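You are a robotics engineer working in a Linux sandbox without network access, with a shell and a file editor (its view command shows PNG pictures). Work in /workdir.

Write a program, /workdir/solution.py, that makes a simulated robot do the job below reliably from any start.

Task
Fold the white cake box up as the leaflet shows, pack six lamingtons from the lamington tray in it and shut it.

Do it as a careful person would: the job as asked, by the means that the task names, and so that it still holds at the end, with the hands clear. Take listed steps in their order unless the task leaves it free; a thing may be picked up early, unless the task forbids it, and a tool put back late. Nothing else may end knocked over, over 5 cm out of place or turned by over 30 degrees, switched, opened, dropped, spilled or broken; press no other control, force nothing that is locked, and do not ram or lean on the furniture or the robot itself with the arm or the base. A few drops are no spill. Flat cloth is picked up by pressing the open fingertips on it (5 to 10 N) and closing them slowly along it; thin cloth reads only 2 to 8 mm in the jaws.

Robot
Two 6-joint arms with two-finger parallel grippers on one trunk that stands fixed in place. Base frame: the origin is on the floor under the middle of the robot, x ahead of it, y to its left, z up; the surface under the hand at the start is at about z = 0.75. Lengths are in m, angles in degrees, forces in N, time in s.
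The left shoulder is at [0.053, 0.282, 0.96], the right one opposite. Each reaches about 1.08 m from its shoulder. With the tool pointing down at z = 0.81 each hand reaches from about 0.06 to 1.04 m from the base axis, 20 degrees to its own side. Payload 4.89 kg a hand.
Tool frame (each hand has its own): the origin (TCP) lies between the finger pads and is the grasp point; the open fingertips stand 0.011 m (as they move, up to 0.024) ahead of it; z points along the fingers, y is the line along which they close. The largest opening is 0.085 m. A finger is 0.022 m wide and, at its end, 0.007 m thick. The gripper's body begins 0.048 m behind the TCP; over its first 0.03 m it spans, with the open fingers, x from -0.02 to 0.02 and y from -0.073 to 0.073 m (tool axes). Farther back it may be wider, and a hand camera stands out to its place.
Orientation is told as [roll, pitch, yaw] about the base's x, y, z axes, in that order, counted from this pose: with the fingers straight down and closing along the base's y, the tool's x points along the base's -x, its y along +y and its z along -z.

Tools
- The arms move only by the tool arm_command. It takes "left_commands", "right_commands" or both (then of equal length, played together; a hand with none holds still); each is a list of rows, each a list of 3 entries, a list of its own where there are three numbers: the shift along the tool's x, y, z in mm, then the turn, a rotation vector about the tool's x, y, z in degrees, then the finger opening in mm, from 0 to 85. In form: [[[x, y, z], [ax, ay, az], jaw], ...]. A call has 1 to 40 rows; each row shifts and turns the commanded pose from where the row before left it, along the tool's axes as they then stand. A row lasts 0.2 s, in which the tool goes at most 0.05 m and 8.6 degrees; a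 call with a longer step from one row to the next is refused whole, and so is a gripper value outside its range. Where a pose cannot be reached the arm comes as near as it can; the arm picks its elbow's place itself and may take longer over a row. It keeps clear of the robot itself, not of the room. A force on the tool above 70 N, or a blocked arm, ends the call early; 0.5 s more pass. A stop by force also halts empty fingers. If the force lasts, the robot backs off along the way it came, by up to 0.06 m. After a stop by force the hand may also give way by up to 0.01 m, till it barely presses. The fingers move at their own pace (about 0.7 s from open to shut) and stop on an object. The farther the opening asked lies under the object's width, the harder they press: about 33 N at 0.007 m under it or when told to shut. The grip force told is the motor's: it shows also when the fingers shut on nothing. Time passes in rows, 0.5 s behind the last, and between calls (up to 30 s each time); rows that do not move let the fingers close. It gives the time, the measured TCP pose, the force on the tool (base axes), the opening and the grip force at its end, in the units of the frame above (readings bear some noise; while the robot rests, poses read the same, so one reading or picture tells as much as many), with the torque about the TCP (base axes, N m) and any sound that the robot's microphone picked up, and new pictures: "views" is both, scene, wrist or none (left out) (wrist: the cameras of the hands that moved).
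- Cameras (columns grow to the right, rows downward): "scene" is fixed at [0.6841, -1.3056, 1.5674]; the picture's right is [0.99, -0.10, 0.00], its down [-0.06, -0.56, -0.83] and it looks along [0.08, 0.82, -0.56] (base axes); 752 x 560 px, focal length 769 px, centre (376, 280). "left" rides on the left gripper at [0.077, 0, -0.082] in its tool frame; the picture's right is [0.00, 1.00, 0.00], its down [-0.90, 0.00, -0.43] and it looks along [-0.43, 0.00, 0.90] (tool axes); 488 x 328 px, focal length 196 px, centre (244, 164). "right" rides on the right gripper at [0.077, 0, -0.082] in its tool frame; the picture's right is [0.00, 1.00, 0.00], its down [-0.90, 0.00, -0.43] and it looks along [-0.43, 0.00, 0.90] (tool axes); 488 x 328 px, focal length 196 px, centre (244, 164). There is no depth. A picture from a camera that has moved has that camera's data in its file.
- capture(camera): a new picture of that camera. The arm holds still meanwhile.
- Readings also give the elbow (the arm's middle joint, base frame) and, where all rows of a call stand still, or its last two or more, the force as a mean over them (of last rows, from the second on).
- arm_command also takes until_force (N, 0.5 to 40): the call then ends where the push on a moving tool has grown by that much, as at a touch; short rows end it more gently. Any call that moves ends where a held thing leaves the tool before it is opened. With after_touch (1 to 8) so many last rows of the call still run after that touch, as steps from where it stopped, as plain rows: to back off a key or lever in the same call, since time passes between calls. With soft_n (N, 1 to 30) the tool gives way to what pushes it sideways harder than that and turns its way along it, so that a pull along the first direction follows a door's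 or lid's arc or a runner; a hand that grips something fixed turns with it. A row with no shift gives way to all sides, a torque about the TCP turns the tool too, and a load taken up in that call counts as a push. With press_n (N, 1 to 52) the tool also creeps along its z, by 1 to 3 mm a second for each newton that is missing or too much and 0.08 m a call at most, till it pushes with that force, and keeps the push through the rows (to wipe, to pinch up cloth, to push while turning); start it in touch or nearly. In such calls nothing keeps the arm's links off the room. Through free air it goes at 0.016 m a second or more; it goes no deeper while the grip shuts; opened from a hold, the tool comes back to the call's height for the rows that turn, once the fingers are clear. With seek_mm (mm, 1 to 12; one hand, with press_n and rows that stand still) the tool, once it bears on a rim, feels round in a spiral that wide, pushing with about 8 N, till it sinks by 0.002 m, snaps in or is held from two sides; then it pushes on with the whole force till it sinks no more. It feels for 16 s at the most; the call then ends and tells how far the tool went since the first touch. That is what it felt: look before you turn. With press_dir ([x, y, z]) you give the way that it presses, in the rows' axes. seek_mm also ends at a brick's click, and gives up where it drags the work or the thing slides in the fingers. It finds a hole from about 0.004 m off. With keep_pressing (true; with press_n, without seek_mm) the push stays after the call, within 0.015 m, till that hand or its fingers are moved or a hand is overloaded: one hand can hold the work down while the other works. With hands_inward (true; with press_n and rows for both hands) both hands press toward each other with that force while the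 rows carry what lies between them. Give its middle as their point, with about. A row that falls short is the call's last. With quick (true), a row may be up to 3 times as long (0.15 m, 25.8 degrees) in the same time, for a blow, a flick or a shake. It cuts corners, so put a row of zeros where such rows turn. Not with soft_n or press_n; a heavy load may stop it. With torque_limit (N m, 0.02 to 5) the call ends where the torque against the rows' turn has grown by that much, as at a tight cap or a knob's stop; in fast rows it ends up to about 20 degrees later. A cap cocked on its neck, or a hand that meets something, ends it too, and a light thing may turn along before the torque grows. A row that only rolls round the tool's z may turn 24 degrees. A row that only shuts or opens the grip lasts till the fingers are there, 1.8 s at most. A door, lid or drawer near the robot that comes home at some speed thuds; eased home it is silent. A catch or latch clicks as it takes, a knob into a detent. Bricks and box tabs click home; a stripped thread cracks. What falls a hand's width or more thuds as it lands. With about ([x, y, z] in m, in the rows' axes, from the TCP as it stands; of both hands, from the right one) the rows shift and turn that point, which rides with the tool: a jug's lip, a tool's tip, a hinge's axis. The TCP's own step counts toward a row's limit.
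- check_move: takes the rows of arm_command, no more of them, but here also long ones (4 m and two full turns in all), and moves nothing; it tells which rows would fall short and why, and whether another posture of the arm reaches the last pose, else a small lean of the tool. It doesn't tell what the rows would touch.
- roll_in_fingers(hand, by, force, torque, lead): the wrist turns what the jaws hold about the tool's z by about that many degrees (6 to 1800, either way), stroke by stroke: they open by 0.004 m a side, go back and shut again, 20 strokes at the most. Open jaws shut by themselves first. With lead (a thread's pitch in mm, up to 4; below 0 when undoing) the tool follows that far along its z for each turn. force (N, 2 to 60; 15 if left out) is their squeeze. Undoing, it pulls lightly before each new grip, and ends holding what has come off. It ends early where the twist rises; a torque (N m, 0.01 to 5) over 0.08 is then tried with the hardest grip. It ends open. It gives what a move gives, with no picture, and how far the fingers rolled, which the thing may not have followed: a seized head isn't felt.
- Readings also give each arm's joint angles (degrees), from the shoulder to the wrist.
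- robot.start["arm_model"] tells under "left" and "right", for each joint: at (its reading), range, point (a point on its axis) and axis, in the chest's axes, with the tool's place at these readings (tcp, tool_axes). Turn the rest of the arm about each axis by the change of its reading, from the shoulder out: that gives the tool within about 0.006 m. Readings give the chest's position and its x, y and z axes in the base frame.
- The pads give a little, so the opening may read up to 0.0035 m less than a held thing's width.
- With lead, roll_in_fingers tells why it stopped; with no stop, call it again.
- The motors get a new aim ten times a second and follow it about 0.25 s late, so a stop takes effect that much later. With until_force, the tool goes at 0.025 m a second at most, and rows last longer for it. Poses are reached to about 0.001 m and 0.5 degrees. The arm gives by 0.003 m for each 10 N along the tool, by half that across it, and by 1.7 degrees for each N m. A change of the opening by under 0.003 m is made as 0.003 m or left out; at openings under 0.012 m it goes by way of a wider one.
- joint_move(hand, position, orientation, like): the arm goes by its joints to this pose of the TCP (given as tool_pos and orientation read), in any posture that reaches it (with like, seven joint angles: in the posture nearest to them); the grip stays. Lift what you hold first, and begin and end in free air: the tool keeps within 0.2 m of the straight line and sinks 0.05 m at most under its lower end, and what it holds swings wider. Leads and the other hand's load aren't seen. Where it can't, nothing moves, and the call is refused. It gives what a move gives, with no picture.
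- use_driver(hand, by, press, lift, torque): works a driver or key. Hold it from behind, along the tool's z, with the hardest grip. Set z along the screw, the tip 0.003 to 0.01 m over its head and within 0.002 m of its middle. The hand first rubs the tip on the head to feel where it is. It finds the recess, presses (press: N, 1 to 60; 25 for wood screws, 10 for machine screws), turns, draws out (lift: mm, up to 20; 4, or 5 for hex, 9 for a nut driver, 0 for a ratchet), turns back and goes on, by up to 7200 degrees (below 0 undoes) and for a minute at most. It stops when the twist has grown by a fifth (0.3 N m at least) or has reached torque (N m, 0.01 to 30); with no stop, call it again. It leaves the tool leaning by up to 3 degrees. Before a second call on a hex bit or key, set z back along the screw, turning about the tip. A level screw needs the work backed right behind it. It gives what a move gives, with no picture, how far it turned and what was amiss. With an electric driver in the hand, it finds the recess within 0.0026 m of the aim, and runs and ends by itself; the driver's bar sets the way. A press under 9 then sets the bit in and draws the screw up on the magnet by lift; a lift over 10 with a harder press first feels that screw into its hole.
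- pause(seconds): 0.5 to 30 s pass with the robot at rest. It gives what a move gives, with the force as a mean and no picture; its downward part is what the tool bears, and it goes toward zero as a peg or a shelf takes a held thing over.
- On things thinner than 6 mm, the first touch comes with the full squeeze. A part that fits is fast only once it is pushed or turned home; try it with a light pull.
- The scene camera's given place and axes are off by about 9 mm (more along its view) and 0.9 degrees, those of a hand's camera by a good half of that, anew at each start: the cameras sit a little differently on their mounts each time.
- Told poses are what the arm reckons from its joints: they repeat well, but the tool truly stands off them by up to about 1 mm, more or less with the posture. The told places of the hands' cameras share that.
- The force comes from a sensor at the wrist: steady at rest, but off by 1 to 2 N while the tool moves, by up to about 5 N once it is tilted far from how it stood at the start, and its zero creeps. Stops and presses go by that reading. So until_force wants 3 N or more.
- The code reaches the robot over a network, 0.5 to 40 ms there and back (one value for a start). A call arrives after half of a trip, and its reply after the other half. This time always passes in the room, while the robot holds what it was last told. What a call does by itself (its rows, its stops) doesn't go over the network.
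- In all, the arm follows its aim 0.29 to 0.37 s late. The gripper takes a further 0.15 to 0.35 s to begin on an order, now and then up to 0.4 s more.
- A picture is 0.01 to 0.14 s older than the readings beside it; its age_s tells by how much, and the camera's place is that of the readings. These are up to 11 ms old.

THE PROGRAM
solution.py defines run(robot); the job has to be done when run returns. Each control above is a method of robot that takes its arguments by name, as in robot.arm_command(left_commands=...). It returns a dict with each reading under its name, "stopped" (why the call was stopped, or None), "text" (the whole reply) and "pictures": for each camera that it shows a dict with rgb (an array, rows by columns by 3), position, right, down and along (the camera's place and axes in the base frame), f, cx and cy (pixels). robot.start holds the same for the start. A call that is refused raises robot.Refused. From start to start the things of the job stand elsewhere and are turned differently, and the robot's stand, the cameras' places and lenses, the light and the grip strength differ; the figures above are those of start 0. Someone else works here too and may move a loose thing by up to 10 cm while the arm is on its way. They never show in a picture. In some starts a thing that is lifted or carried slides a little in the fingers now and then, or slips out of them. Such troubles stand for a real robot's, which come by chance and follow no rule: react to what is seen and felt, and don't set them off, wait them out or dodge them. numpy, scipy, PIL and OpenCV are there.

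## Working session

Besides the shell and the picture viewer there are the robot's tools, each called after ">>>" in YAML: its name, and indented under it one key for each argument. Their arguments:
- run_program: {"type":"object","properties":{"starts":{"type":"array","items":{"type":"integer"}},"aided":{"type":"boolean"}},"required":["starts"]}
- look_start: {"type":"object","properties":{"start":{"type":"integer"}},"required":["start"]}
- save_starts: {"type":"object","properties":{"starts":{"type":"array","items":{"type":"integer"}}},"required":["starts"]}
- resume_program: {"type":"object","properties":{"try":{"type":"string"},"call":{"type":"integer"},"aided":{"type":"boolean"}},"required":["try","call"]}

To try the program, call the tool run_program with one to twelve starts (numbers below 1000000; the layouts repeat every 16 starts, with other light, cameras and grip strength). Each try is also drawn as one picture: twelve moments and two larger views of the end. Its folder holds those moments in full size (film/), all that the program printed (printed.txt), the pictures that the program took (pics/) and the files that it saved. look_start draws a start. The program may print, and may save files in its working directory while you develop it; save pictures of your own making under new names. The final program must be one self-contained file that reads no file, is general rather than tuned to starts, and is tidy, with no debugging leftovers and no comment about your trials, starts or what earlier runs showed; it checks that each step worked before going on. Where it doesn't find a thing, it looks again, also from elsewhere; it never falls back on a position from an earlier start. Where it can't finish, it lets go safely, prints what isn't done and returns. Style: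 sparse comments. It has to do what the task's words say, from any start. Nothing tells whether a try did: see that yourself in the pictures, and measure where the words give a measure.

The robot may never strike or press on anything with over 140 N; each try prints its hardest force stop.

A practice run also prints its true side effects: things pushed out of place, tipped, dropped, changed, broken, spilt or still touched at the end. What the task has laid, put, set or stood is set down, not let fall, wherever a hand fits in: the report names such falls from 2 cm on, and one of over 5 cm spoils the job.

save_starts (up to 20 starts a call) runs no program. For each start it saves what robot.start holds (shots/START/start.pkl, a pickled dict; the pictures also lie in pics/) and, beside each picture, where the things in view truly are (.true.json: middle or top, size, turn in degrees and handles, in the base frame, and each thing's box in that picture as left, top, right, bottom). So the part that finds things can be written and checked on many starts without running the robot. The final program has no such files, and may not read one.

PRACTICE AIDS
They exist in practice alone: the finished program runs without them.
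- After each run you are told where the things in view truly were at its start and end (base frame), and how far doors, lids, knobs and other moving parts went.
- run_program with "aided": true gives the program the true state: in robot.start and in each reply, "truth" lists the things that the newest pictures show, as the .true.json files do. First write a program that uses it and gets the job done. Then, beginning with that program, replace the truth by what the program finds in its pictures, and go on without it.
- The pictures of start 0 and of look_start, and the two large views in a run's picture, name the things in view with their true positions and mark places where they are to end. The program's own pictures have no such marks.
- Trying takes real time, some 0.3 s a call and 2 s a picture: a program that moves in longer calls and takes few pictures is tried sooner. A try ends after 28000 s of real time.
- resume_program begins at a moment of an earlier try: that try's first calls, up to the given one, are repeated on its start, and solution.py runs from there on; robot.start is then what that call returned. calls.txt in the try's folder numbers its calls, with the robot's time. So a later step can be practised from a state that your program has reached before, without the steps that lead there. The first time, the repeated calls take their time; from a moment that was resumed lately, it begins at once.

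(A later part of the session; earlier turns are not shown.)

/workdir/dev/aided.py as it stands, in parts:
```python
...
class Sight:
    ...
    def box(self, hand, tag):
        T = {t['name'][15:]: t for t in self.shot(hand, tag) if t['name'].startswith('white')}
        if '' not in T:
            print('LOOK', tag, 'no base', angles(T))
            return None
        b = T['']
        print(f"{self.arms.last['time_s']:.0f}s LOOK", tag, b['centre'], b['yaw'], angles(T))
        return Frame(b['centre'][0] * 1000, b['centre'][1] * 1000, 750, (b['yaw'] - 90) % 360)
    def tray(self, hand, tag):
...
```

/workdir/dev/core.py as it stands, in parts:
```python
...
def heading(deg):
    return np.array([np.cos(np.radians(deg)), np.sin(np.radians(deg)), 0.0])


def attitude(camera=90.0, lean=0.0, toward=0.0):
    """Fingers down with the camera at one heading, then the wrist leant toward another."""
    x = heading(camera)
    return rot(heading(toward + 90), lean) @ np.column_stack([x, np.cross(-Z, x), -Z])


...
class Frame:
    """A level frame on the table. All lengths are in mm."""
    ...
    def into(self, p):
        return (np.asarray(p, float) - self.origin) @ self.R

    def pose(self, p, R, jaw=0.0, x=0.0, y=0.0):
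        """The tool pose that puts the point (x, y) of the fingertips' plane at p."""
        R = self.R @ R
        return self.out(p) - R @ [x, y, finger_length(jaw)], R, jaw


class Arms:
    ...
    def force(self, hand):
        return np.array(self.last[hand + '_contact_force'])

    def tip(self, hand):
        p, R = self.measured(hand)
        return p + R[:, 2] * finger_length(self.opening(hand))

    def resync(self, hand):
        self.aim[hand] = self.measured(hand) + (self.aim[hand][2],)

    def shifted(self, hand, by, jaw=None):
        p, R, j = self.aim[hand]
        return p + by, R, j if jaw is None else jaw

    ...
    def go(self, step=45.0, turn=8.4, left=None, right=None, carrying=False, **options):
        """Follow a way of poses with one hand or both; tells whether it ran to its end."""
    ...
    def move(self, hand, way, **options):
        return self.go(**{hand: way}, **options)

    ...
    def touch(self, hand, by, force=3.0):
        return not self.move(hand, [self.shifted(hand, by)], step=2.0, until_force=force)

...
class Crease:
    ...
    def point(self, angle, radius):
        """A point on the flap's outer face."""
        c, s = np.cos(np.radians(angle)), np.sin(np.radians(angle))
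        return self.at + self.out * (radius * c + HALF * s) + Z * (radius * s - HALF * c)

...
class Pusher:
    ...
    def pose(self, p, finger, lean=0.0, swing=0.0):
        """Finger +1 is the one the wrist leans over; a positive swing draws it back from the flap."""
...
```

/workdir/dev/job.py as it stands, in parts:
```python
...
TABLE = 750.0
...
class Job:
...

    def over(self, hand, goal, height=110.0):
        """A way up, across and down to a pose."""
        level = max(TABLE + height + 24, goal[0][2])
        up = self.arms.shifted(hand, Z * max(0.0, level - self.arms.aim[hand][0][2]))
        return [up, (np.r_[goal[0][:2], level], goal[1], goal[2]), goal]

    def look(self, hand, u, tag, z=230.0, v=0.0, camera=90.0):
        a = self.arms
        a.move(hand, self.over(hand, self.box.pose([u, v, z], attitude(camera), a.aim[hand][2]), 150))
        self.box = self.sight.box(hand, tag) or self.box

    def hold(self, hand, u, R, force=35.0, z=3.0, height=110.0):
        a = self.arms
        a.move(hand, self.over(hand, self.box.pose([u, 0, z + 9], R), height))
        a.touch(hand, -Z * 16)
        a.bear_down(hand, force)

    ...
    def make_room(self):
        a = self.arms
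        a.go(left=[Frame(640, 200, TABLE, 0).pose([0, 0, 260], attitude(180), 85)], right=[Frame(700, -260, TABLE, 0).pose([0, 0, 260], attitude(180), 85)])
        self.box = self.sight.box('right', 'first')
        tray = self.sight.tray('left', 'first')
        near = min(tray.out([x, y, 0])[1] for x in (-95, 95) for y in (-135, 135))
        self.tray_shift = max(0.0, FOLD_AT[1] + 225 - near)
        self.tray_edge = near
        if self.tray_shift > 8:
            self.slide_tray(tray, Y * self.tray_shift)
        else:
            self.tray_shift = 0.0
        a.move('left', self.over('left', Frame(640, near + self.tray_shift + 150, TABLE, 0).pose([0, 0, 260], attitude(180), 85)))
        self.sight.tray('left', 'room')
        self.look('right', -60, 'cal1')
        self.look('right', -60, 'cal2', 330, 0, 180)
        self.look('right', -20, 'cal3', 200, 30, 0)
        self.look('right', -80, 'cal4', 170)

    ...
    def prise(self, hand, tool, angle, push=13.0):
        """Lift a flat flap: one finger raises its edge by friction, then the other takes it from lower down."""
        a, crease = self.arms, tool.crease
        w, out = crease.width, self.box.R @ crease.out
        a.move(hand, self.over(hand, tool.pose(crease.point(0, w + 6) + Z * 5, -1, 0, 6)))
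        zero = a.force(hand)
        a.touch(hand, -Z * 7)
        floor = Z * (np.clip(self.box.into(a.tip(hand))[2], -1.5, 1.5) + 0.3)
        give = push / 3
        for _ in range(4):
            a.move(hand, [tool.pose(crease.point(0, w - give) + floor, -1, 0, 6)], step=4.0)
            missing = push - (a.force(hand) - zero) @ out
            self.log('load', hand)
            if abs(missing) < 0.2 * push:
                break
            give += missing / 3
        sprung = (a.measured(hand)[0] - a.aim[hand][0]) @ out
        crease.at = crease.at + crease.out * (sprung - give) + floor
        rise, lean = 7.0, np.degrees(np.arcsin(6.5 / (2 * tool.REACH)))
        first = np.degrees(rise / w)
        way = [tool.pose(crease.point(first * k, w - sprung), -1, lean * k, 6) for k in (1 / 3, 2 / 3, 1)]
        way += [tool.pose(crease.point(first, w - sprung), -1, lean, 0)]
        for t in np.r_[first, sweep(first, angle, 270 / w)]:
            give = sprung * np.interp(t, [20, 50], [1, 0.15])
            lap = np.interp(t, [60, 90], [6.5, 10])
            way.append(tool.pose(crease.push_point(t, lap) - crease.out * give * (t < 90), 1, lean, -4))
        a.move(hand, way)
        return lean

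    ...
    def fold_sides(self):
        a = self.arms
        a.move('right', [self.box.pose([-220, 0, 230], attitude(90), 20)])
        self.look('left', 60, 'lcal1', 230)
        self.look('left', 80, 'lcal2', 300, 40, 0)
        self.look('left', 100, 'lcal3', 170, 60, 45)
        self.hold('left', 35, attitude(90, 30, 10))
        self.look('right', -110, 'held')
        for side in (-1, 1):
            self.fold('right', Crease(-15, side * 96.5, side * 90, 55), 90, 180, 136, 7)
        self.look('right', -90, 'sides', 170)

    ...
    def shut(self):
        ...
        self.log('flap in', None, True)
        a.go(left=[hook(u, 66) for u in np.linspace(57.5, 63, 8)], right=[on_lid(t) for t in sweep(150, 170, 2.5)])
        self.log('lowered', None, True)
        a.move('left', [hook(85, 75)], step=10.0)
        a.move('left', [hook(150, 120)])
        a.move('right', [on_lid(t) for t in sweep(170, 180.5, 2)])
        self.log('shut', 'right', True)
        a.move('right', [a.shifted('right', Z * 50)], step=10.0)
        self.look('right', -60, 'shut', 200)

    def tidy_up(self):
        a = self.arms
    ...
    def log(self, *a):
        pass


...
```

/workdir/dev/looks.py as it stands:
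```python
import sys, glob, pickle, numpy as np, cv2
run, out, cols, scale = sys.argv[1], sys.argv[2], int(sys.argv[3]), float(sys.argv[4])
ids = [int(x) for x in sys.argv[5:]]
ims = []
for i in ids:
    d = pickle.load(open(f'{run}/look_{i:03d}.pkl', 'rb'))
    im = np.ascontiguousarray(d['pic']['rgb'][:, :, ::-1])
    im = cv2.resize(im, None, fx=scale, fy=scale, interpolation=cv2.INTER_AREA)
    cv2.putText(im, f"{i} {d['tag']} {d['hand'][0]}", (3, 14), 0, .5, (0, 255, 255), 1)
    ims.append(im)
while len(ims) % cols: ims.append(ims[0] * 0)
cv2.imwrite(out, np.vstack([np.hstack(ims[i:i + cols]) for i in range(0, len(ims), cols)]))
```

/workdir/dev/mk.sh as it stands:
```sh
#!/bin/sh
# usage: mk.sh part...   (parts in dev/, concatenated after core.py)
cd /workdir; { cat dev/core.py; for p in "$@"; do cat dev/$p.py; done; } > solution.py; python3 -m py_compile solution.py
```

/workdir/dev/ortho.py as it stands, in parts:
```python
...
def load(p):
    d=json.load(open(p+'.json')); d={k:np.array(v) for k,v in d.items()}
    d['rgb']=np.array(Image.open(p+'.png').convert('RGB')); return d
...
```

View /tmp/a.png

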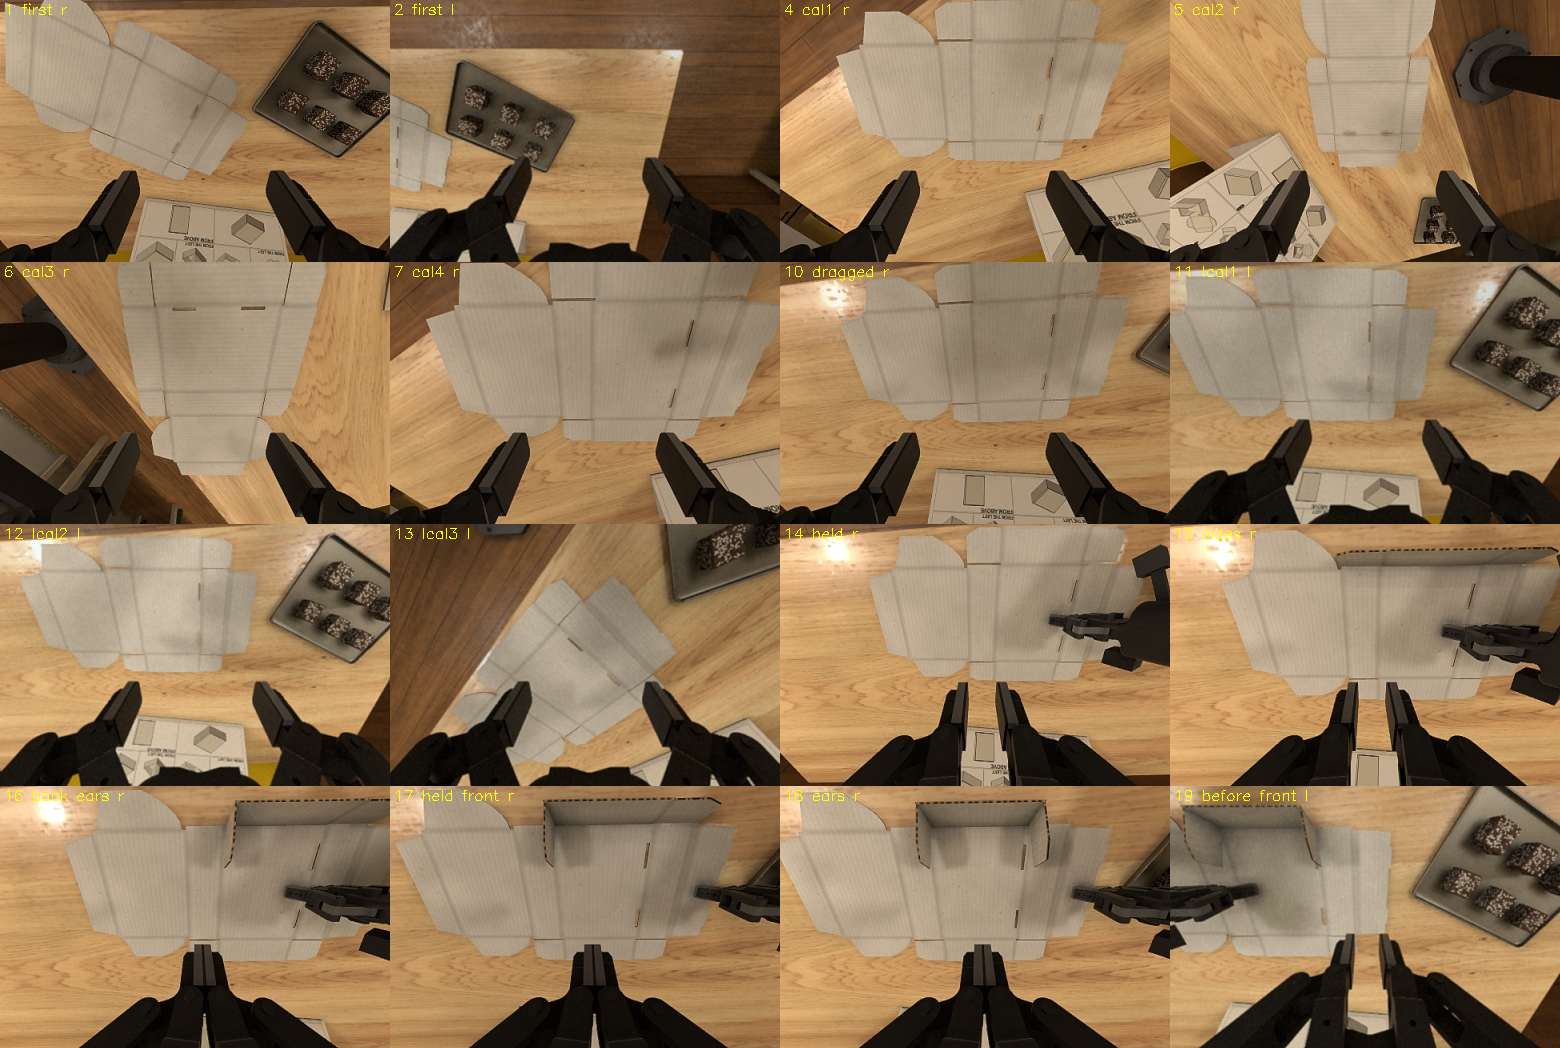

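```bash
cd /workdir; python3 - <<'EOF'
s=open('dev/job.py').read()
old=s[s.index("    def over("):s.index("    def hold(")]
new='''    def over(self, hand, goal, height=110.0):
        """A way up, across and down to a pose."""
        level = TABLE + height + 24
        up = self.arms.shifted(hand, Z * max(0.0, level - self.arms.aim[hand][0][2]))
        return [up, (np.r_[goal[0][:2], max(level, goal[0][2])], goal[1], goal[2]), goal]

    def travel(self, hand, goal, height=110.0):
        self.arms.move(hand, self.over(hand, goal, height))
        self.arms.resync(hand)

    def look(self, hand, u, tag, z=230.0, v=20.0, camera=90.0):
        self.travel(hand, self.box.pose([u, v, z], attitude(camera), self.arms.aim[hand][2]), 130)
        self.box = self.sight.box(hand, tag) or self.box

'''
s=s.replace(old,new)
s=s.replace("a.move(hand, self.over(hand, self.box.pose([u, 0, z + 9], R), height))","self.travel(hand, self.box.pose([u, 0, z + 9], R), height)")
s=s.replace('''        a.move(hand, self.over(hand, tool.pose(crease.point(0, w + 6) + Z * 5, -1, 0, 6)))
        zero = a.force(hand)
        a.touch(hand, -Z * 7)
        floor = Z * (np.clip(self.box.into(a.tip(hand))[2], -1.5, 1.5) + 0.3)
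''','''        self.travel(hand, tool.pose(crease.point(0, w + 6) + Z * 6, -1, 0, 6))
        zero = a.force(hand)
        a.touch(hand, -Z * 14)
        self.log('floor', hand)
        floor = Z * (np.clip(self.box.into(a.tip(hand))[2], -1.5, 1.5) - 0.3)
''')
s=s.replace("""        tray = self.sight.tray('left', 'first')
""","""        tray = self.sight.tray('left', 'first')
        for camera, z in ((180, 200), (90, 170), (30, 230)):
            self.travel('left', Frame(*tray.origin, 0).pose(heading(camera) * 30 + Z * z, attitude(camera), 85))
            self.sight.tray('left', 'tcal')
            if camera == 180:
                a.move('right', [Frame(600, -420, TABLE, 0).pose([0, 0, 260], attitude(180), 85)])
""")
s=s.replace("""        a.go(left=[Frame(640, 200, TABLE, 0).pose([0, 0, 260], attitude(180), 85)], right=[Frame(700, -260""","""        a.go(left=[Frame(640, 200, TABLE, 0).pose([0, 0, 260], attitude(180), 85)], right=[Frame(700, -300""")
s=s.replace("self.look('left', 80, 'lcal2', 300, 40, 0)","self.look('left', 80, 'lcal2', 250, 40, 0)\n        self.look('left', 20, 'lcal4', 220, 60, 150)")
s=s.replace("self.look('right', -20, 'cal3', 200, 30, 0)","self.look('right', -60, 'cal3', 250, 30, 0)").replace("self.look('right', -60, 'cal2', 330, 0, 180)","self.look('right', -140, 'cal2', 300, 0, 180)")
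s=s.replace("""        self.look('right', -60, 'shut', 200)
""","""        self.look('right', -60, 'shut', 200)
        self.look('right', -10, 'shut side', 110, 140)
""")
open('dev/job.py','w').write(s)
EOF
dev/mk.sh aided job dbg
```

```text
(no output)
```

>>> run_program:
  starts: [6,0,3]
  aided: true

```text
start 6: the program ran to its end; ended at 587 s after 397 calls; force stops 0; side effects: none; picture: runs/042_start6/film.png
truly, at the start (base frame, m): white cake box middle [0.753, -0.354, 0.751], turned 152.0 degrees; lamington middle [0.717, 0.101, 0.769], turned 147.0 degrees; white cake box inside top [0.752, -0.356, 0.753], turned 152.0 degrees; lamington middle [0.748, -0.001, 0.769], turned 150.0 degrees; lamington middle [0.681, 0.034, 0.769], turned 156.0 degrees; lamington middle [0.645, -0.033, 0.769], turned 149.0 degrees; lamington middle [0.712, -0.068, 0.769], turned 158.0 degrees; lamington middle [0.784, 0.065, 0.769], turned 155.0 degrees; white cake box back wall middle [0.705, -0.444, 0.751], turned to -0.0 degrees (shut 90.0, open 0.0); white cake box lid middle [0.66, -0.53, 0.751], turned to -0.0 degrees (shut 90.0, open 0.0); white cake box right back ear middle [0.596, -0.385, 0.751], turned to 0.0 degrees (shut 90.0, open 0.0); white cake box right lid wing middle [0.559, -0.48, 0.751], turned to 0.0 degrees (shut 90.0, open 0.0); white cake box right side middle [0.643, -0.296, 0.751], turned to 0.0 degrees (shut 90.0, open 0.0); white cake box left back ear middle [0.815, -0.501, 0.751], turned to 0.0 degrees (shut 90.0, open 0.0); white cake box left lid wing middle [0.758, -0.585, 0.751], turned to 0.0 degrees (shut 90.0, open 0.0); white cake box lid flap middle [0.617, -0.611, 0.751], turned to 0.0 degrees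 (shut 90.0, open 0.0)
truly, at the end (base frame, m): white cake box middle [0.711, -0.249, 0.751], turned 180.0 degrees; white cake box right lid wing middle [0.621, -0.252, 0.79], turned to 94.5 degrees (shut 90.0, open 0.0); white cake box lid middle [0.711, -0.256, 0.81], turned to 89.2 degrees (shut 90.0, open 0.0); white cake box right side middle [0.614, -0.249, 0.779], turned to 89.7 degrees (shut 90.0, open 0.0); white cake box back wall middle [0.711, -0.324, 0.779], turned to 87.5 degrees (shut 90.0, open 0.0); white cake box wall top middle [0.711, -0.178, 0.807], turned to 87.0 degrees (shut 90.0, open 0.0); white cake box lid flap middle [0.711, -0.186, 0.791], turned to 90.0 degrees (shut 90.0, open 0.0); white cake box inner wall middle [0.711, -0.182, 0.78], turned to 92.3 degrees (shut 90.0, open 0.0); white cake box front wall middle [0.711, -0.175, 0.779], turned to 89.5 degrees (shut 90.0, open 0.0); white cake box left side middle [0.808, -0.249, 0.779], turned to 89.1 degrees (shut 90.0, open 0.0); lamington tray middle [0.713, 0.019, 0.756], turned 152.0 degrees
truly, parts that move: white cake box back wall turns from 90 (shut) to 0 (open) degrees: -0 at the start, -0.1 to 90.4 on the way, 87.5 at the end; white cake box lid turns from 90 (shut) to 0 (open) degrees: -0 at the start, -1 to 89.2 on the way, 89.2 at the end; white cake box right back ear turns from 90 (shut) to 0 (open) degrees: 0 at the start, 0 to 156.3 on the way, 89.3 at the end; white cake box right lid wing turns from 90 (shut) to 0 (open) degrees: 0 at the start, 0 to 161.5 on the way, 94.5 at the end; white cake box right side turns from 90 (shut) to 0 (open) degrees: 0 at the start, 0 to 133.6 on the way, 89.7 at the end; white cake box left back ear turns from 90 (shut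) to 0 (open) degrees: 0 at the start, -1.2 to 152.8 on the way, 87 at the end; white cake box left lid wing turns from 90 (shut) to 0 (open) degrees: 0 at the start, 0 to 162.3 on the way, 95 at the end; white cake box lid flap turns from 90 (shut) to 0 (open) degrees: 0 at the start, 0 to 111.8 on the way, 90 at the end
.7
367s LOOK wings [0.711, -0.086, 0.752] -180.0 lbe=86.8 llw=95.1 ls=89.1 rbe=89.1 rlw=94.6 rs=89.7
372s floor r [-330.8    0.8    0.1] F[-0.6 -0.   2.2] j20.0
374s load r [-326.3    1.5    0.1] F[-13.3  -0.1   0. ] j19.7
380s held r [-266.4   -0.6   38.8] F[-2.6  1.8  2.5] j19.7 lbe=86.8 llw=95.1 ls=89.1 lf=111.8 rbe=89.1 rlw=94.6 rs=89.7
386s LOOK flap [0.711, -0.086, 0.752] -180.0 lbe=86.8 llw=95.1 ls=89.1 lf=59.4 rbe=89.1 rlw=94.6 rs=89.7
MISS left [  0.4  -0.8 -21.1] [ 0.8  2.8 -1.2]
== raise_back
397s LOOK braced [0.71, -0.086, 0.752] -180.0 fw=90.0 iw=92.3 lbe=86.8 ls=89.1 rbe=89.1 rfe=89.6 rlw=94.6 rs=89.7 wt=86.9
408s back held r [-37.6   0.3 197.2] F[ 0.4 -0.3  6.2] j20.0 fw=89.8 iw=92.3 llw=95.0 ls=89.1 l=13.5 lf=71.4 rlw=94.6 rs=89.7 wt=87.0
MISS left [ -0.4   0.1 -13. ] [ 0.7  1.8 -1. ]
420s LOOK back up [0.711, -0.086, 0.751] -180.0 fw=89.5 iw=92.3 lf=59.6 rbe=89.3 rlw=94.6 rs=89.7 wt=87.0
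== pack
cake True 4.2 3.6 [ 0.2  0.9 -0.4]
cake True 3.6 3.8 [-0.1 -0.2 -0.8]
cake True 3.6 3.1 [0.6 0.3 0.5]
STOP stopped in row 3 (left hand): the held thing left the tool; the commanded pose is now the measured one
cake True 3.2 3.7 [1.  0.5 0.3]
cake True 4.2 3.9 [ 0.2  0.3 -0.5]
cake True 3.5 3.6 [0.9 1.4 0.1]
524s LOOK packed [0.711, -0.086, 0.751] -180.0 fw=89.5 iw=92.3 lf=59.6 rbe=89.3 rlw=94.6 rs=89.7 wt=87.0
== shut
540s lid r [-18.    1.3 103.8] F[-0.5 -0.5  2.4] j20.0 bw=90.4 fw=90.0 iw=92.3 llw=95.0 l=52.0 lf=59.6 rlw=94.5 wt=87.0
MISS left [ 0.1  0.3 -7.8] [ 0.6  1.6 -0.1]
548s flap in l [69.  -0.2 65.5] F[ 3.8  0.  -2.3] j20.0 r [-14.1   1.4  97.1] F[-1.9 -0.3  4.3] j20.0 bw=90.4 fw=89.5 llw=95.0 l=57.0 lf=101.3 rlw=94.5 rs=89.7 wt=87.0
550s lowered l [74.6 -0.2 63.5] F[ 4.4 -0.4 -1.8] j20.0 r [-4.6  0.5 76.9] F[-1.2 -0.3  5.9] j20.0 bw=90.2 fw=89.5 iw=92.3 llw=95.0 ls=89.1 l=75.7 lf=100.9 rlw=94.5 rs=89.7 wt=87.0
555s shut r [-2.   0.9 64.5] F[ 0.6 -1.   3.5] j20.0 bw=90.2 fw=89.5 iw=92.3 llw=95.0 ls=89.1 l=87.8 lf=92.2 rlw=94.5 rs=89.7 wt=87.0
560s LOOK shut [0.711, -0.084, 0.751] -180.0 bw=90.0 fw=89.5 iw=92.3 ls=89.1 l=88.2 lf=91.8 rfe=89.6 rlw=94.5 rs=89.7 wt=87.0
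LOOK shut side no base bw=90.0 fw=89.5 iw=92.3 ls=89.1 l=88.2 lf=91.8 rlw=94.5 rs=89.7 wt=87.0
== tidy_up
TRAY back [715. 191. 756.] 152.0 2
578s tray pinched l [157.7  58.5   4.9] F[ 0.5 -1.2 -0.1] j2.7
582s tray slid l [-15.8  58.6   4.6] F[ 1.  -0.6 -0.3] j2.7
587s LOOK end [0.711, -0.249, 0.751] 180.0 bw=87.5 fw=89.5 iw=92.3 ls=89.1 l=89.2 lf=90.0 rlw=94.5 rs=89.7 wt=87.0

start 0: the program ran to its end; ended at 598 s after 412 calls; force stops 0; side effects: none; picture: runs/042_start0/film.png
truly, at the start (base frame, m): white cake box middle [0.773, -0.33, 0.751], turned 144.0 degrees; lamington middle [0.76, 0.191, 0.769], turned 137.0 degrees; white cake box inside top [0.772, -0.332, 0.753], turned 144.0 degrees; lamington middle [0.727, 0.024, 0.769], turned 148.0 degrees; lamington middle [0.773, 0.084, 0.769], turned 140.0 degrees; lamington middle [0.714, 0.131, 0.769], turned 146.0 degrees; lamington middle [0.667, 0.071, 0.769], turned 139.0 degrees; lamington middle [0.82, 0.144, 0.769], turned 145.0 degrees; white cake box right side middle [0.673, -0.257, 0.751], turned to 0.0 degrees (shut 90.0, open 0.0); white cake box right back ear middle [0.614, -0.337, 0.751], turned to 0.0 degrees (shut 90.0, open 0.0); white cake box right front ear middle [0.733, -0.176, 0.751], turned to -0.0 degrees (shut 90.0, open 0.0); white cake box back wall middle [0.712, -0.412, 0.751], turned to -0.0 degrees (shut 90.0, open 0.0); white cake box right lid wing middle [0.562, -0.425, 0.751], turned to 0.0 degrees (shut 90.0, open 0.0); white cake box front wall middle [0.833, -0.248, 0.751], turned to -0.0 degrees (shut 90.0, open 0.0); white cake box wall top middle [0.852, -0.224, 0.751], turned to -0.0 degrees (shut 90.0, open 0.0); white cake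 box lid middle [0.655, -0.49, 0.751], turned to -0.0 degrees (shut 90.0, open 0.0)
truly, at the end (base frame, m): white cake box middle [0.712, -0.158, 0.751], turned 180.0 degrees; white cake box back wall middle [0.712, -0.234, 0.779], turned to 87.5 degrees (shut 90.0, open 0.0); white cake box right lid wing middle [0.622, -0.161, 0.789], turned to 94.7 degrees (shut 90.0, open 0.0); white cake box lid middle [0.712, -0.166, 0.81], turned to 89.8 degrees (shut 90.0, open 0.0); white cake box right side middle [0.615, -0.158, 0.779], turned to 89.9 degrees (shut 90.0, open 0.0); white cake box wall top middle [0.712, -0.087, 0.807], turned to 86.3 degrees (shut 90.0, open 0.0); lamington tray middle [0.744, 0.11, 0.756], turned 142.0 degrees; white cake box lid flap middle [0.712, -0.096, 0.79], turned to 89.6 degrees (shut 90.0, open 0.0); white cake box inner wall middle [0.712, -0.091, 0.78], turned to 93.0 degrees (shut 90.0, open 0.0); white cake box left side middle [0.809, -0.159, 0.779], turned to 89.1 degrees (shut 90.0, open 0.0); white cake box front wall middle [0.712, -0.084, 0.779], turned to 89.5 degrees (shut 90.0, open 0.0)
truly, parts that move: white cake box right side turns from 90 (shut) to 0 (open) degrees: 0 at the start, 0 to 134.2 on the way, 89.9 at the end; white cake box right back ear turns from 90 (shut) to 0 (open) degrees: 0 at the start, -0.1 to 152.2 on the way, 86.6 at the end; white cake box right front ear turns from 90 (shut) to 0 (open) degrees: -0 at the start, -0.1 to 150 on the way, 89.6 at the end; white cake box back wall turns from 90 (shut) to 0 (open) degrees: -0 at the start, -0.2 to 90.4 on the way, 87.5 at the end; white cake box right lid wing turns from 90 (shut) to 0 (open) degrees: 0 at the start, 0 to 161.9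 on the way, 94.7 at the end; white cake box front wall turns from 90 (shut) to 0 (open) degrees: -0 at the start, -1.1 to 90.5 on the way, 89.5 at the end; white cake box wall top turns from 90 (shut) to 0 (open) degrees: -0 at the start, -0 to 98.1 on the way, 86.3 at the end; white cake box lid turns from 90 (shut) to 0 (open) degrees: -0 at the start, -1.3 to 89.8 on the way, 89.8 at the end
lbe=88.3 llw=94.8 rbe=86.3 rlw=161.9 rs=89.9
381s LOOK wings [0.712, -0.086, 0.752] 180.0 lbe=88.3 llw=94.8 rbe=86.3 rlw=94.9 rs=89.9
386s floor r [-330.8    0.8   -0.2] F[-0.6  0.1  1.7] j19.9
387s load r [-325.7    1.4   -0.2] F[-11.9   0.3   1.4] j19.6
394s held r [-265.9   -1.    39. ] F[-3.   1.3  3.2] j19.6 lbe=88.3 llw=94.8 ls=89.0 lf=111.5 rbe=86.3 rlw=94.9 rs=89.9
400s LOOK flap [0.712, -0.086, 0.752] 180.0 lbe=88.3 llw=94.8 ls=89.0 lf=59.3 rbe=86.3 rlw=94.9 rs=89.9
MISS left [ -0.6  -1.4 -19.4] [-0.7 -2.   1.3]
== raise_back
410s LOOK braced [0.711, -0.085, 0.752] 180.0 fw=89.9 iw=93.0 lbe=88.3 lfe=90.0 ls=89.0 rbe=86.3 rfe=89.6 rlw=94.9 rs=89.9 wt=86.2
421s back held r [-37.2   0.  197.6] F[ 0.7 -0.7  4.8] j19.9 fw=89.9 iw=93.0 llw=94.8 ls=89.1 l=13.0 lf=78.6 rlw=94.8 rs=89.9 wt=86.2
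MISS left [  0.5  -0.2 -12.4] [-0.2 -1.3  1.1]
434s LOOK back up [0.711, -0.086, 0.751] 180.0 fw=89.5 iw=93.0 lfe=89.6 lf=59.5 rbe=86.6 rlw=94.8 rs=89.9 wt=86.3
== pack
cake True 4.5 4.4 [ 0.2 -0.3  0.6]
cake True 3.5 4.3 [ 0.1 -0.4  0.7]
cake True 3.8 3.9 [-0.2 -0.2  0.7]
STOP stopped in row 3 (left hand): the held thing left the tool; the commanded pose is now the measured one
cake True 3.7 3.6 [ 0.  -0.4  0.7]
cake True 4.0 3.6 [ 0.2 -0.3  0.9]
cake True 3.7 3.9 [-0.1 -0.1  0.2]
540s LOOK packed [0.711, -0.086, 0.751] 180.0 fw=89.5 iw=93.0 lfe=89.6 lf=59.5 rlw=94.8 rs=89.9 wt=86.3
== shut
556s lid r [-17.5   1.6 103.1] F[0.2 3.1 2.3] j19.6 bw=90.4 fw=89.6 iw=93.0 lfe=89.6 llw=94.8 l=52.3 lf=59.4 rlw=94.8 wt=86.3
563s flap in l [68.9 -0.6 65.9] F[ 2.   0.4 -0.2] j19.9 r [-13.8   1.7  96.8] F[-1.7  2.2  4.9] j19.9 bw=90.4 fw=89.5 llw=94.8 l=56.5 lf=103.1 rlw=94.8 rs=89.9 wt=86.3
565s lowered l [74.7  0.5 63.1] F[ 1.7  0.  -1.1] j19.9 r [-4.5  1.6 77. ] F[-1.4  2.6  7.5] j19.9 bw=90.1 fw=89.5 llw=94.8 ls=89.0 l=75.2 lf=104.6 rlw=94.8 rs=89.9 wt=86.3
569s shut r [-2.1  1.5 64.1] F[-0.7  1.8  3.1] j19.9 bw=90.1 fw=89.5 llw=94.8 ls=89.1 l=88.5 lf=91.6 rlw=94.8 rs=89.9 wt=86.3
574s LOOK shut [0.712, -0.083, 0.751] -180.0 bw=89.9 fw=89.5 iw=93.0 ls=89.1 l=88.6 lf=91.3 rfe=89.6 rlw=94.8 rs=89.9 wt=86.3
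LOOK shut side no base bw=89.9 fw=89.5 iw=93.0 ls=89.1 l=88.6 lf=91.3 rlw=94.8 rs=89.9 wt=86.3
== tidy_up
TRAY back [745. 191. 756.] 142.0 2
590s tray pinched l [169.4  48.9   4.7] F[-0.   0.2  0.9] j3.2
593s tray slid l [86.3 48.8  4.8] F[ 1.3 -0.1  0.6] j2.9
597s LOOK end [0.712, -0.158, 0.751] 180.0 bw=87.5 fw=89.5 iw=93.0 ls=89.1 l=89.8 lf=89.6 rlw=94.7 rs=89.9 wt=86.3

start 3: the program ran to its end; ended at 565 s after 389 calls; force stops 0; side effects: none; picture: runs/042_start3/film.png
truly, at the start (base frame, m): white cake box middle [0.738, -0.151, 0.751], turned -160.0 degrees; lamington middle [0.782, 0.159, 0.769], turned 67.0 degrees; white cake box inside top [0.739, -0.152, 0.753], turned -160.0 degrees; lamington middle [0.711, 0.187, 0.769], turned 75.0 degrees; lamington middle [0.853, 0.132, 0.769], turned 72.0 degrees; lamington middle [0.809, 0.23, 0.769], turned 73.0 degrees; lamington middle [0.88, 0.203, 0.769], turned 64.0 degrees; lamington middle [0.738, 0.257, 0.769], turned 66.0 degrees; white cake box right front ear middle [0.588, -0.098, 0.751], turned to -0.0 degrees (shut 90.0, open 0.0); white cake box right side middle [0.621, -0.192, 0.751], turned to -0.0 degrees (shut 90.0, open 0.0); white cake box front wall middle [0.704, -0.055, 0.751], turned to -0.0 degrees (shut 90.0, open 0.0); white cake box wall top middle [0.694, -0.026, 0.751], turned to -0.0 degrees (shut 90.0, open 0.0); white cake box inner wall middle [0.684, 0.003, 0.751], turned to -0.0 degrees (shut 90.0, open 0.0); white cake box right back ear middle [0.655, -0.286, 0.751], turned to 0.0 degrees (shut 90.0, open 0.0); white cake box back wall middle [0.773, -0.246, 0.751], turned to -0.0 degrees (shut 90.0, open 0.0); lamington tray middle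 [0.796, 0.195, 0.756], turned 69.0 degrees
truly, at the end (base frame, m): white cake box back wall middle [0.711, -0.158, 0.779], turned to 89.7 degrees (shut 90.0, open 0.0); lamington tray middle [0.796, 0.195, 0.756], turned 69.0 degrees; white cake box right lid wing middle [0.621, -0.085, 0.787], turned to 96.4 degrees (shut 90.0, open 0.0); white cake box lid middle [0.711, -0.089, 0.808], turned to 89.0 degrees (shut 90.0, open 0.0); white cake box right side middle [0.614, -0.084, 0.779], turned to 89.5 degrees (shut 90.0, open 0.0); white cake box wall top middle [0.711, -0.013, 0.807], turned to 86.9 degrees (shut 90.0, open 0.0); white cake box front wall middle [0.711, -0.009, 0.779], turned to 89.5 degrees (shut 90.0, open 0.0); white cake box lid flap middle [0.711, -0.02, 0.786], turned to 91.0 degrees (shut 90.0, open 0.0); white cake box inner wall middle [0.711, -0.017, 0.78], turned to 92.3 degrees (shut 90.0, open 0.0); white cake box left side middle [0.808, -0.084, 0.779], turned to 89.1 degrees (shut 90.0, open 0.0)
truly, parts that move: white cake box right front ear turns from 90 (shut) to 0 (open) degrees: -0 at the start, -1.5 to 149.4 on the way, 89.6 at the end; white cake box right side turns from 90 (shut) to 0 (open) degrees: -0 at the start, -0 to 135.1 on the way, 89.5 at the end; white cake box front wall turns from 90 (shut) to 0 (open) degrees: -0 at the start, -1.2 to 90.5 on the way, 89.5 at the end; white cake box wall top turns from 90 (shut) to 0 (open) degrees: -0 at the start, -0 to 97.3 on the way, 86.9 at the end; white cake box inner wall turns from 90 (shut) to 0 (open) degrees: -0 at the start, -0 to 109.4 on the way, 92.3 at the end; white cake box right back ear turns from 90 (shut) to 0 (open) degrees: 0 at the start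, -1.5 to 153 on the way, 87.3 at the end; white cake box back wall turns from 90 (shut) to 0 (open) degrees: -0 at the start, -0.2 to 90.5 on the way, 89.7 at the end; white cake box right lid wing turns from 90 (shut) to 0 (open) degrees: 0 at the start, 0 to 164.6 on the way, 96.4 at the end
1.5  2.7] j19.5 lbe=87.1 llw=161.5 rbe=87.1 rs=89.8
348s floor r [-213.2  157.8   -7.6] F[0.1 0.4 0.2] j20.0
350s load r [-212.1  150.5   -3.2] F[-2.1 10.4  0.1] j19.5
350s load r [-212.3  150.1   -3.3] F[-0.9 11.8  0.4] j19.5
363s held r [-214.3   67.1   15.4] F[ 1.3 -0.2  3.3] j20.0 lbe=87.1 llw=94.6 rbe=87.0 rlw=164.6 rs=89.7
367s LOOK wings [0.712, -0.086, 0.752] 180.0 lbe=87.1 llw=94.6 rbe=87.0 rlw=96.5 rs=89.7
372s floor r [-331.4    1.2   -0.3] F[-0.2  0.5  1.7] j20.0
374s load r [-325.9    1.4    0.1] F[-12.2   0.1   0.7] j19.5
380s held r [-266.6   -0.7   38.6] F[-3.2 -0.4  2.4] j20.0 lbe=87.1 llw=94.6 lf=112.0 rbe=87.0 rlw=96.5 rs=89.7
386s LOOK flap [0.712, -0.086, 0.752] 180.0 lbe=87.1 llw=94.6 lf=59.2 rbe=87.0 rlw=96.5 rs=89.7
MISS left [  0.   -0.8 -21.8] [-0.4  0.9 -1. ]
== raise_back
396s LOOK braced [0.711, -0.085, 0.752] 180.0 fw=89.9 iw=92.3 lfe=89.8 ls=89.1 rbe=87.0 rfe=89.6 rs=89.7 wt=86.9
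408s back held r [-36.6  -0.3 197.3] F[ 1.2 -1.8  3.5] j20.0 fw=89.9 iw=92.3 lfe=89.6 llw=94.5 ls=89.1 l=12.5 lf=71.0 rlw=96.4 rs=89.7 wt=86.9
MISS left [ -0.8   1.  -13.6] [-0.1  0.6 -1.2]
420s LOOK back up [0.711, -0.085, 0.751] 180.0 fw=89.5 iw=92.3 lfe=89.6 lf=59.4 rbe=87.3 rlw=96.4 rs=89.7 wt=86.9
== pack
cake True 4.0 3.5 [0.5 0.3 0.2]
cake True 3.6 3.7 [ 0.   0.1 -0.1]
cake True 3.3 3.7 [-0.3  0.7  0.4]
cake True 3.5 3.4 [-0.3  0.8 -0.1]
cake True 3.2 2.8 [0.4 0.  0.3]
cake True 3.3 3.3 [0.6 0.7 0.2]
524s LOOK packed [0.71, -0.085, 0.751] 180.0 fw=89.5 iw=92.3 lfe=89.6 lf=59.4 rlw=96.4 rs=89.5 wt=86.9
== shut
540s lid r [-17.1   1.8 103.2] F[ 1.1 -0.8  0.6] j20.0 bw=90.5 fw=89.9 iw=92.3 lfe=89.6 llw=94.5 l=52.8 lf=59.4 rlw=96.4 wt=86.9
MISS left [-0.1 -0.1 -7.7] [ 0.1  0.6 -0.8]
548s flap in l [68.6 -0.  65.8] F[ 3.4 -1.3 -1.9] j20.0 r [-12.3   0.8  97.6] F[-0.8 -1.2  3.9] j20.0 bw=90.4 fw=89.5 llw=94.5 l=57.4 lf=102.7 rlw=96.4 rs=89.5 wt=86.9
550s lowered l [74.9  0.1 64.1] F[ 3.1  0.2 -2. ] j20.0 r [-3.   0.9 76.6] F[-0.5 -1.4  6.5] j20.0 bw=90.2 fw=89.5 llw=94.5 ls=89.1 l=76.6 lf=100.9 rlw=96.4 rs=89.5 wt=86.9
555s shut r [-1.   1.2 64. ] F[ 3.1 -1.9  2.6] j20.0 bw=89.8 fw=89.5 llw=94.5 ls=89.1 l=88.9 lf=91.1 rlw=96.4 rs=89.5 wt=86.9
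560s LOOK shut [0.711, -0.084, 0.751] -180.0 bw=89.7 fw=89.5 iw=92.3 ls=89.1 l=89.0 lf=91.0 rfe=89.6 rs=89.5 wt=86.9
LOOK shut side no base bw=89.7 fw=89.5 iw=92.3 ls=89.1 l=89.0 lf=91.0 rlw=96.4 rs=89.5 wt=86.9
== tidy_up
LOOK end no base bw=89.7 fw=89.5 iw=92.3 ls=89.1 l=89.0 lf=91.0 rlw=96.4 rs=89.5 wt=86.9
```

```bash
cd /workdir
cat dev/lay.py | head -30; python3 - <<'EOF'
import pickle, numpy as np, cv2, sys
sys.path.insert(0,'/workdir/dev')
from lay import things
np.set_printoptions(precision=2, suppress=True, linewidth=200)
def proj(pic,P):
    d=np.array(P)-pic['position']; z=d@pic['along']
    return np.stack([d@pic['right']/z*pic['f']+pic['cx'], d@pic['down']/z*pic['f']+pic['cy']],-1)
import json,glob
for s in range(16):
    st=pickle.load(open(f'/workdir/shots/{s}/start.pkl','rb'))
    o=f'{s:2d}'
    for c in ('scene','left','right'):
        pic=st['pictures'][c]; im=cv2.blur(pic['rgb'].astype(np.float32),(5,5))
        T=json.load(open(glob.glob(f'/workdir/shots/{s}/pics/*{c}.true.json')[0])); T=T if isinstance(T,list) else T.get('things',T)
        L=im.mean(2); r=im[...,2]/(im[...,0]+1)
        wood=(r<.62)&(L>np.percentile(L,60))
        o+=f' |{c[0]} f{pic["f"]:.0f} w{np.median(im[wood],0).astype(int)} {np.percentile(r[wood],[5,50,95])}'
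        for t in T:
            if t['name']=='white cake box':
                x,y=proj(pic,t['centre']).astype(int)
                if 0<=x<im.shape[1] and 0<=y<im.shape[0]: o+=f' c{im[y,x,0]:.0f} {r[y,x]:.2f}'
    print(o)
EOF
```

```text
import json,glob,numpy as np,pickle
def things(s):
    T={}
    C=[]
    for f in sorted(glob.glob(f'/workdir/shots/{s}/pics/*.true.json')):
        for t in json.load(open(f))['things']:
            if t['name']=='lamington':
                if t['centre'] not in [c['centre'] for c in C]: C.append(t)
            else: T[t['name']]=t
    return T,C
if __name__=='__main__':
  for s in range(16):
    T,C=things(s)
    b=T.get('white cake box'); tr=T.get('lamington tray'); lf=T.get('leaflet')
    st=pickle.load(open(f'/workdir/shots/{s}/start.pkl','rb'))
    o=f"{s:2d} box {b['centre'][0]:.3f} {b['centre'][1]:.3f} a={(b['yaw']-90)%360:.0f}"
    if tr:
        a=np.radians(tr['yaw']); R=np.array([[np.cos(a),-np.sin(a)],[np.sin(a),np.cos(a)]])
        P=np.array(tr['centre'][:2])+np.array([[sx*.095,sy*.135] for sx in(-1,1) for sy in(-1,1)])@R.T
        o+=f" | tray {tr['centre'][0]:.3f} {tr['centre'][1]:.3f} yaw {tr['yaw']%180:.0f} x {P[:,0].min():.2f}..{P[:,0].max():.2f} y {P[:,1].min():.3f}..{P[:,1].max():.3f}"
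    else: o+=f" | cakes mean {np.mean([c['centre'] for c in C],0).round(3)} n={len(C)}"
    if lf: o+=f" | leaf {lf['centre'][:2]} {lf['yaw']}"
    o+=f" | L {st['left_tool_pos']} R {st['right_tool_pos']} other {[k for k in T if not k.startswith(('white','lam','leaf'))]}"
    print(o)
 0 |s f769 w[249 194 130] [0.47 0.52 0.6 ] c249 0.77 |l f196 w[235 178 115] [0.45 0.51 0.6 ] c254 0.83 |r f196 w[209 173 119] [0.54 0.57 0.61] c198 0.85
 1 |s f678 w[196 155 105] [0.51 0.53 0.59] c172 0.81 |l f196 w[247 195 130] [0.48 0.54 0.6 ] |r f196 w[192 156 105] [0.53 0.55 0.59] c164 0.82
 2 |s f502 w[237 192 138] [0.53 0.58 0.62] c224 0.86 |l f196 w[234 185 130] [0.51 0.56 0.61] c246 0.88 |r f196 w[231 189 134] [0.55 0.59 0.62] c210 0.87
 3 |s f559 w[253 210 149] [0.55 0.59 0.62] c254 0.87 |l f196 w[212 174 125] [0.55 0.59 0.62] |r f196 w[234 187 133] [0.51 0.57 0.61] c237 0.84
 4 |s f769 w[249 205 140] [0.53 0.56 0.61] c234 0.83 |l f196 w[235 187 122] [0.49 0.55 0.61] c254 0.87 |r f196 w[244 195 131] [0.5  0.54 0.61] c230 0.78
 5 |s f678 w[223 180 127] [0.54 0.57 0.61] c226 0.85 |l f196 w[202 158 114] [0.52 0.56 0.61] |r f196 w[235 182 125] [0.5  0.53 0.57] c237 0.81
 6 |s f675 w[206 165 109] [0.5  0.53 0.59] c196 0.79 |l f196 w[179 140  92] [0.48 0.52 0.6 ] c195 0.81 |r f196 w[218 169 111] [0.48 0.51 0.59] c191 0.76
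 7 |s f769 w[220 182 128] [0.5  0.58 0.62] c222 0.90 |l f196 w[206 161 110] [0.48 0.54 0.61] |r f196 w[251 203 139] [0.5  0.57 0.61] c254 0.89
 8 |s f769 w[223 174 113] [0.46 0.52 0.62] c225 0.78 |l f196 w[120  89  63] [0.42 0.51 0.6 ] c209 0.84 |r f196 w[214 167 111] [0.48 0.53 0.58] c225 0.80
 9 |s f730 w[207 171 120] [0.54 0.58 0.61] c224 0.90 |l f196 w[184 145 102] [0.45 0.55 0.61] c254 0.99 |r f196 w[252 218 152] [0.58 0.6  0.62] c254 1.00
10 |s f653 w[251 199 132] [0.48 0.53 0.59] c236 0.79 |l f196 w[227 182 124] [0.51 0.56 0.61] c233 0.85 |r f196 w[201 162 110] [0.51 0.54 0.59] c193 0.82
11 |s f718 w[205 169 122] [0.56 0.6  0.62] c216 0.90 |l f196 w[202 158 106] [0.49 0.56 0.61] c231 0.85 |r f196 w[218 178 128] [0.56 0.59 0.61] c210 0.86
12 |s f572 w[249 206 146] [0.55 0.59 0.62] c254 0.90 |l f196 w[247 201 144] [0.45 0.59 0.62] c255 1.00 |r f196 w[205 158 117] [0.52 0.58 0.61] c255 1.00
13 |s f769 w[232 188 131] [0.51 0.56 0.61] c64 0.61 |l f196 w[216 177 126] [0.53 0.58 0.62] |r f196 w[239 200 139] [0.54 0.58 0.61] c246 0.86
14 |s f617 w[224 184 132] [0.56 0.59 0.61] c231 0.88 |l f196 w[214 168 118] [0.5  0.56 0.6 ] c224 0.85 |r f196 w[222 169 113] [0.47 0.51 0.57] c237 0.78
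15 |s f568 w[253 207 142] [0.5  0.56 0.61] c254 0.88 |l f196 w[225 174 115] [0.48 0.55 0.61] c248 0.88 |r f196 w[249 203 140] [0.52 0.57 0.61] c254 0.86
```

```bash
cd /workdir; python3 dev/looks.py runs/042_start0 /tmp/a.png 4 0.8 3 4 5 22 24 25 26 27 29 30 31 32 33 34 35 47 50 51 52 53; ls runs/042_start0/*.pkl | wc -l
```

```text
56
```

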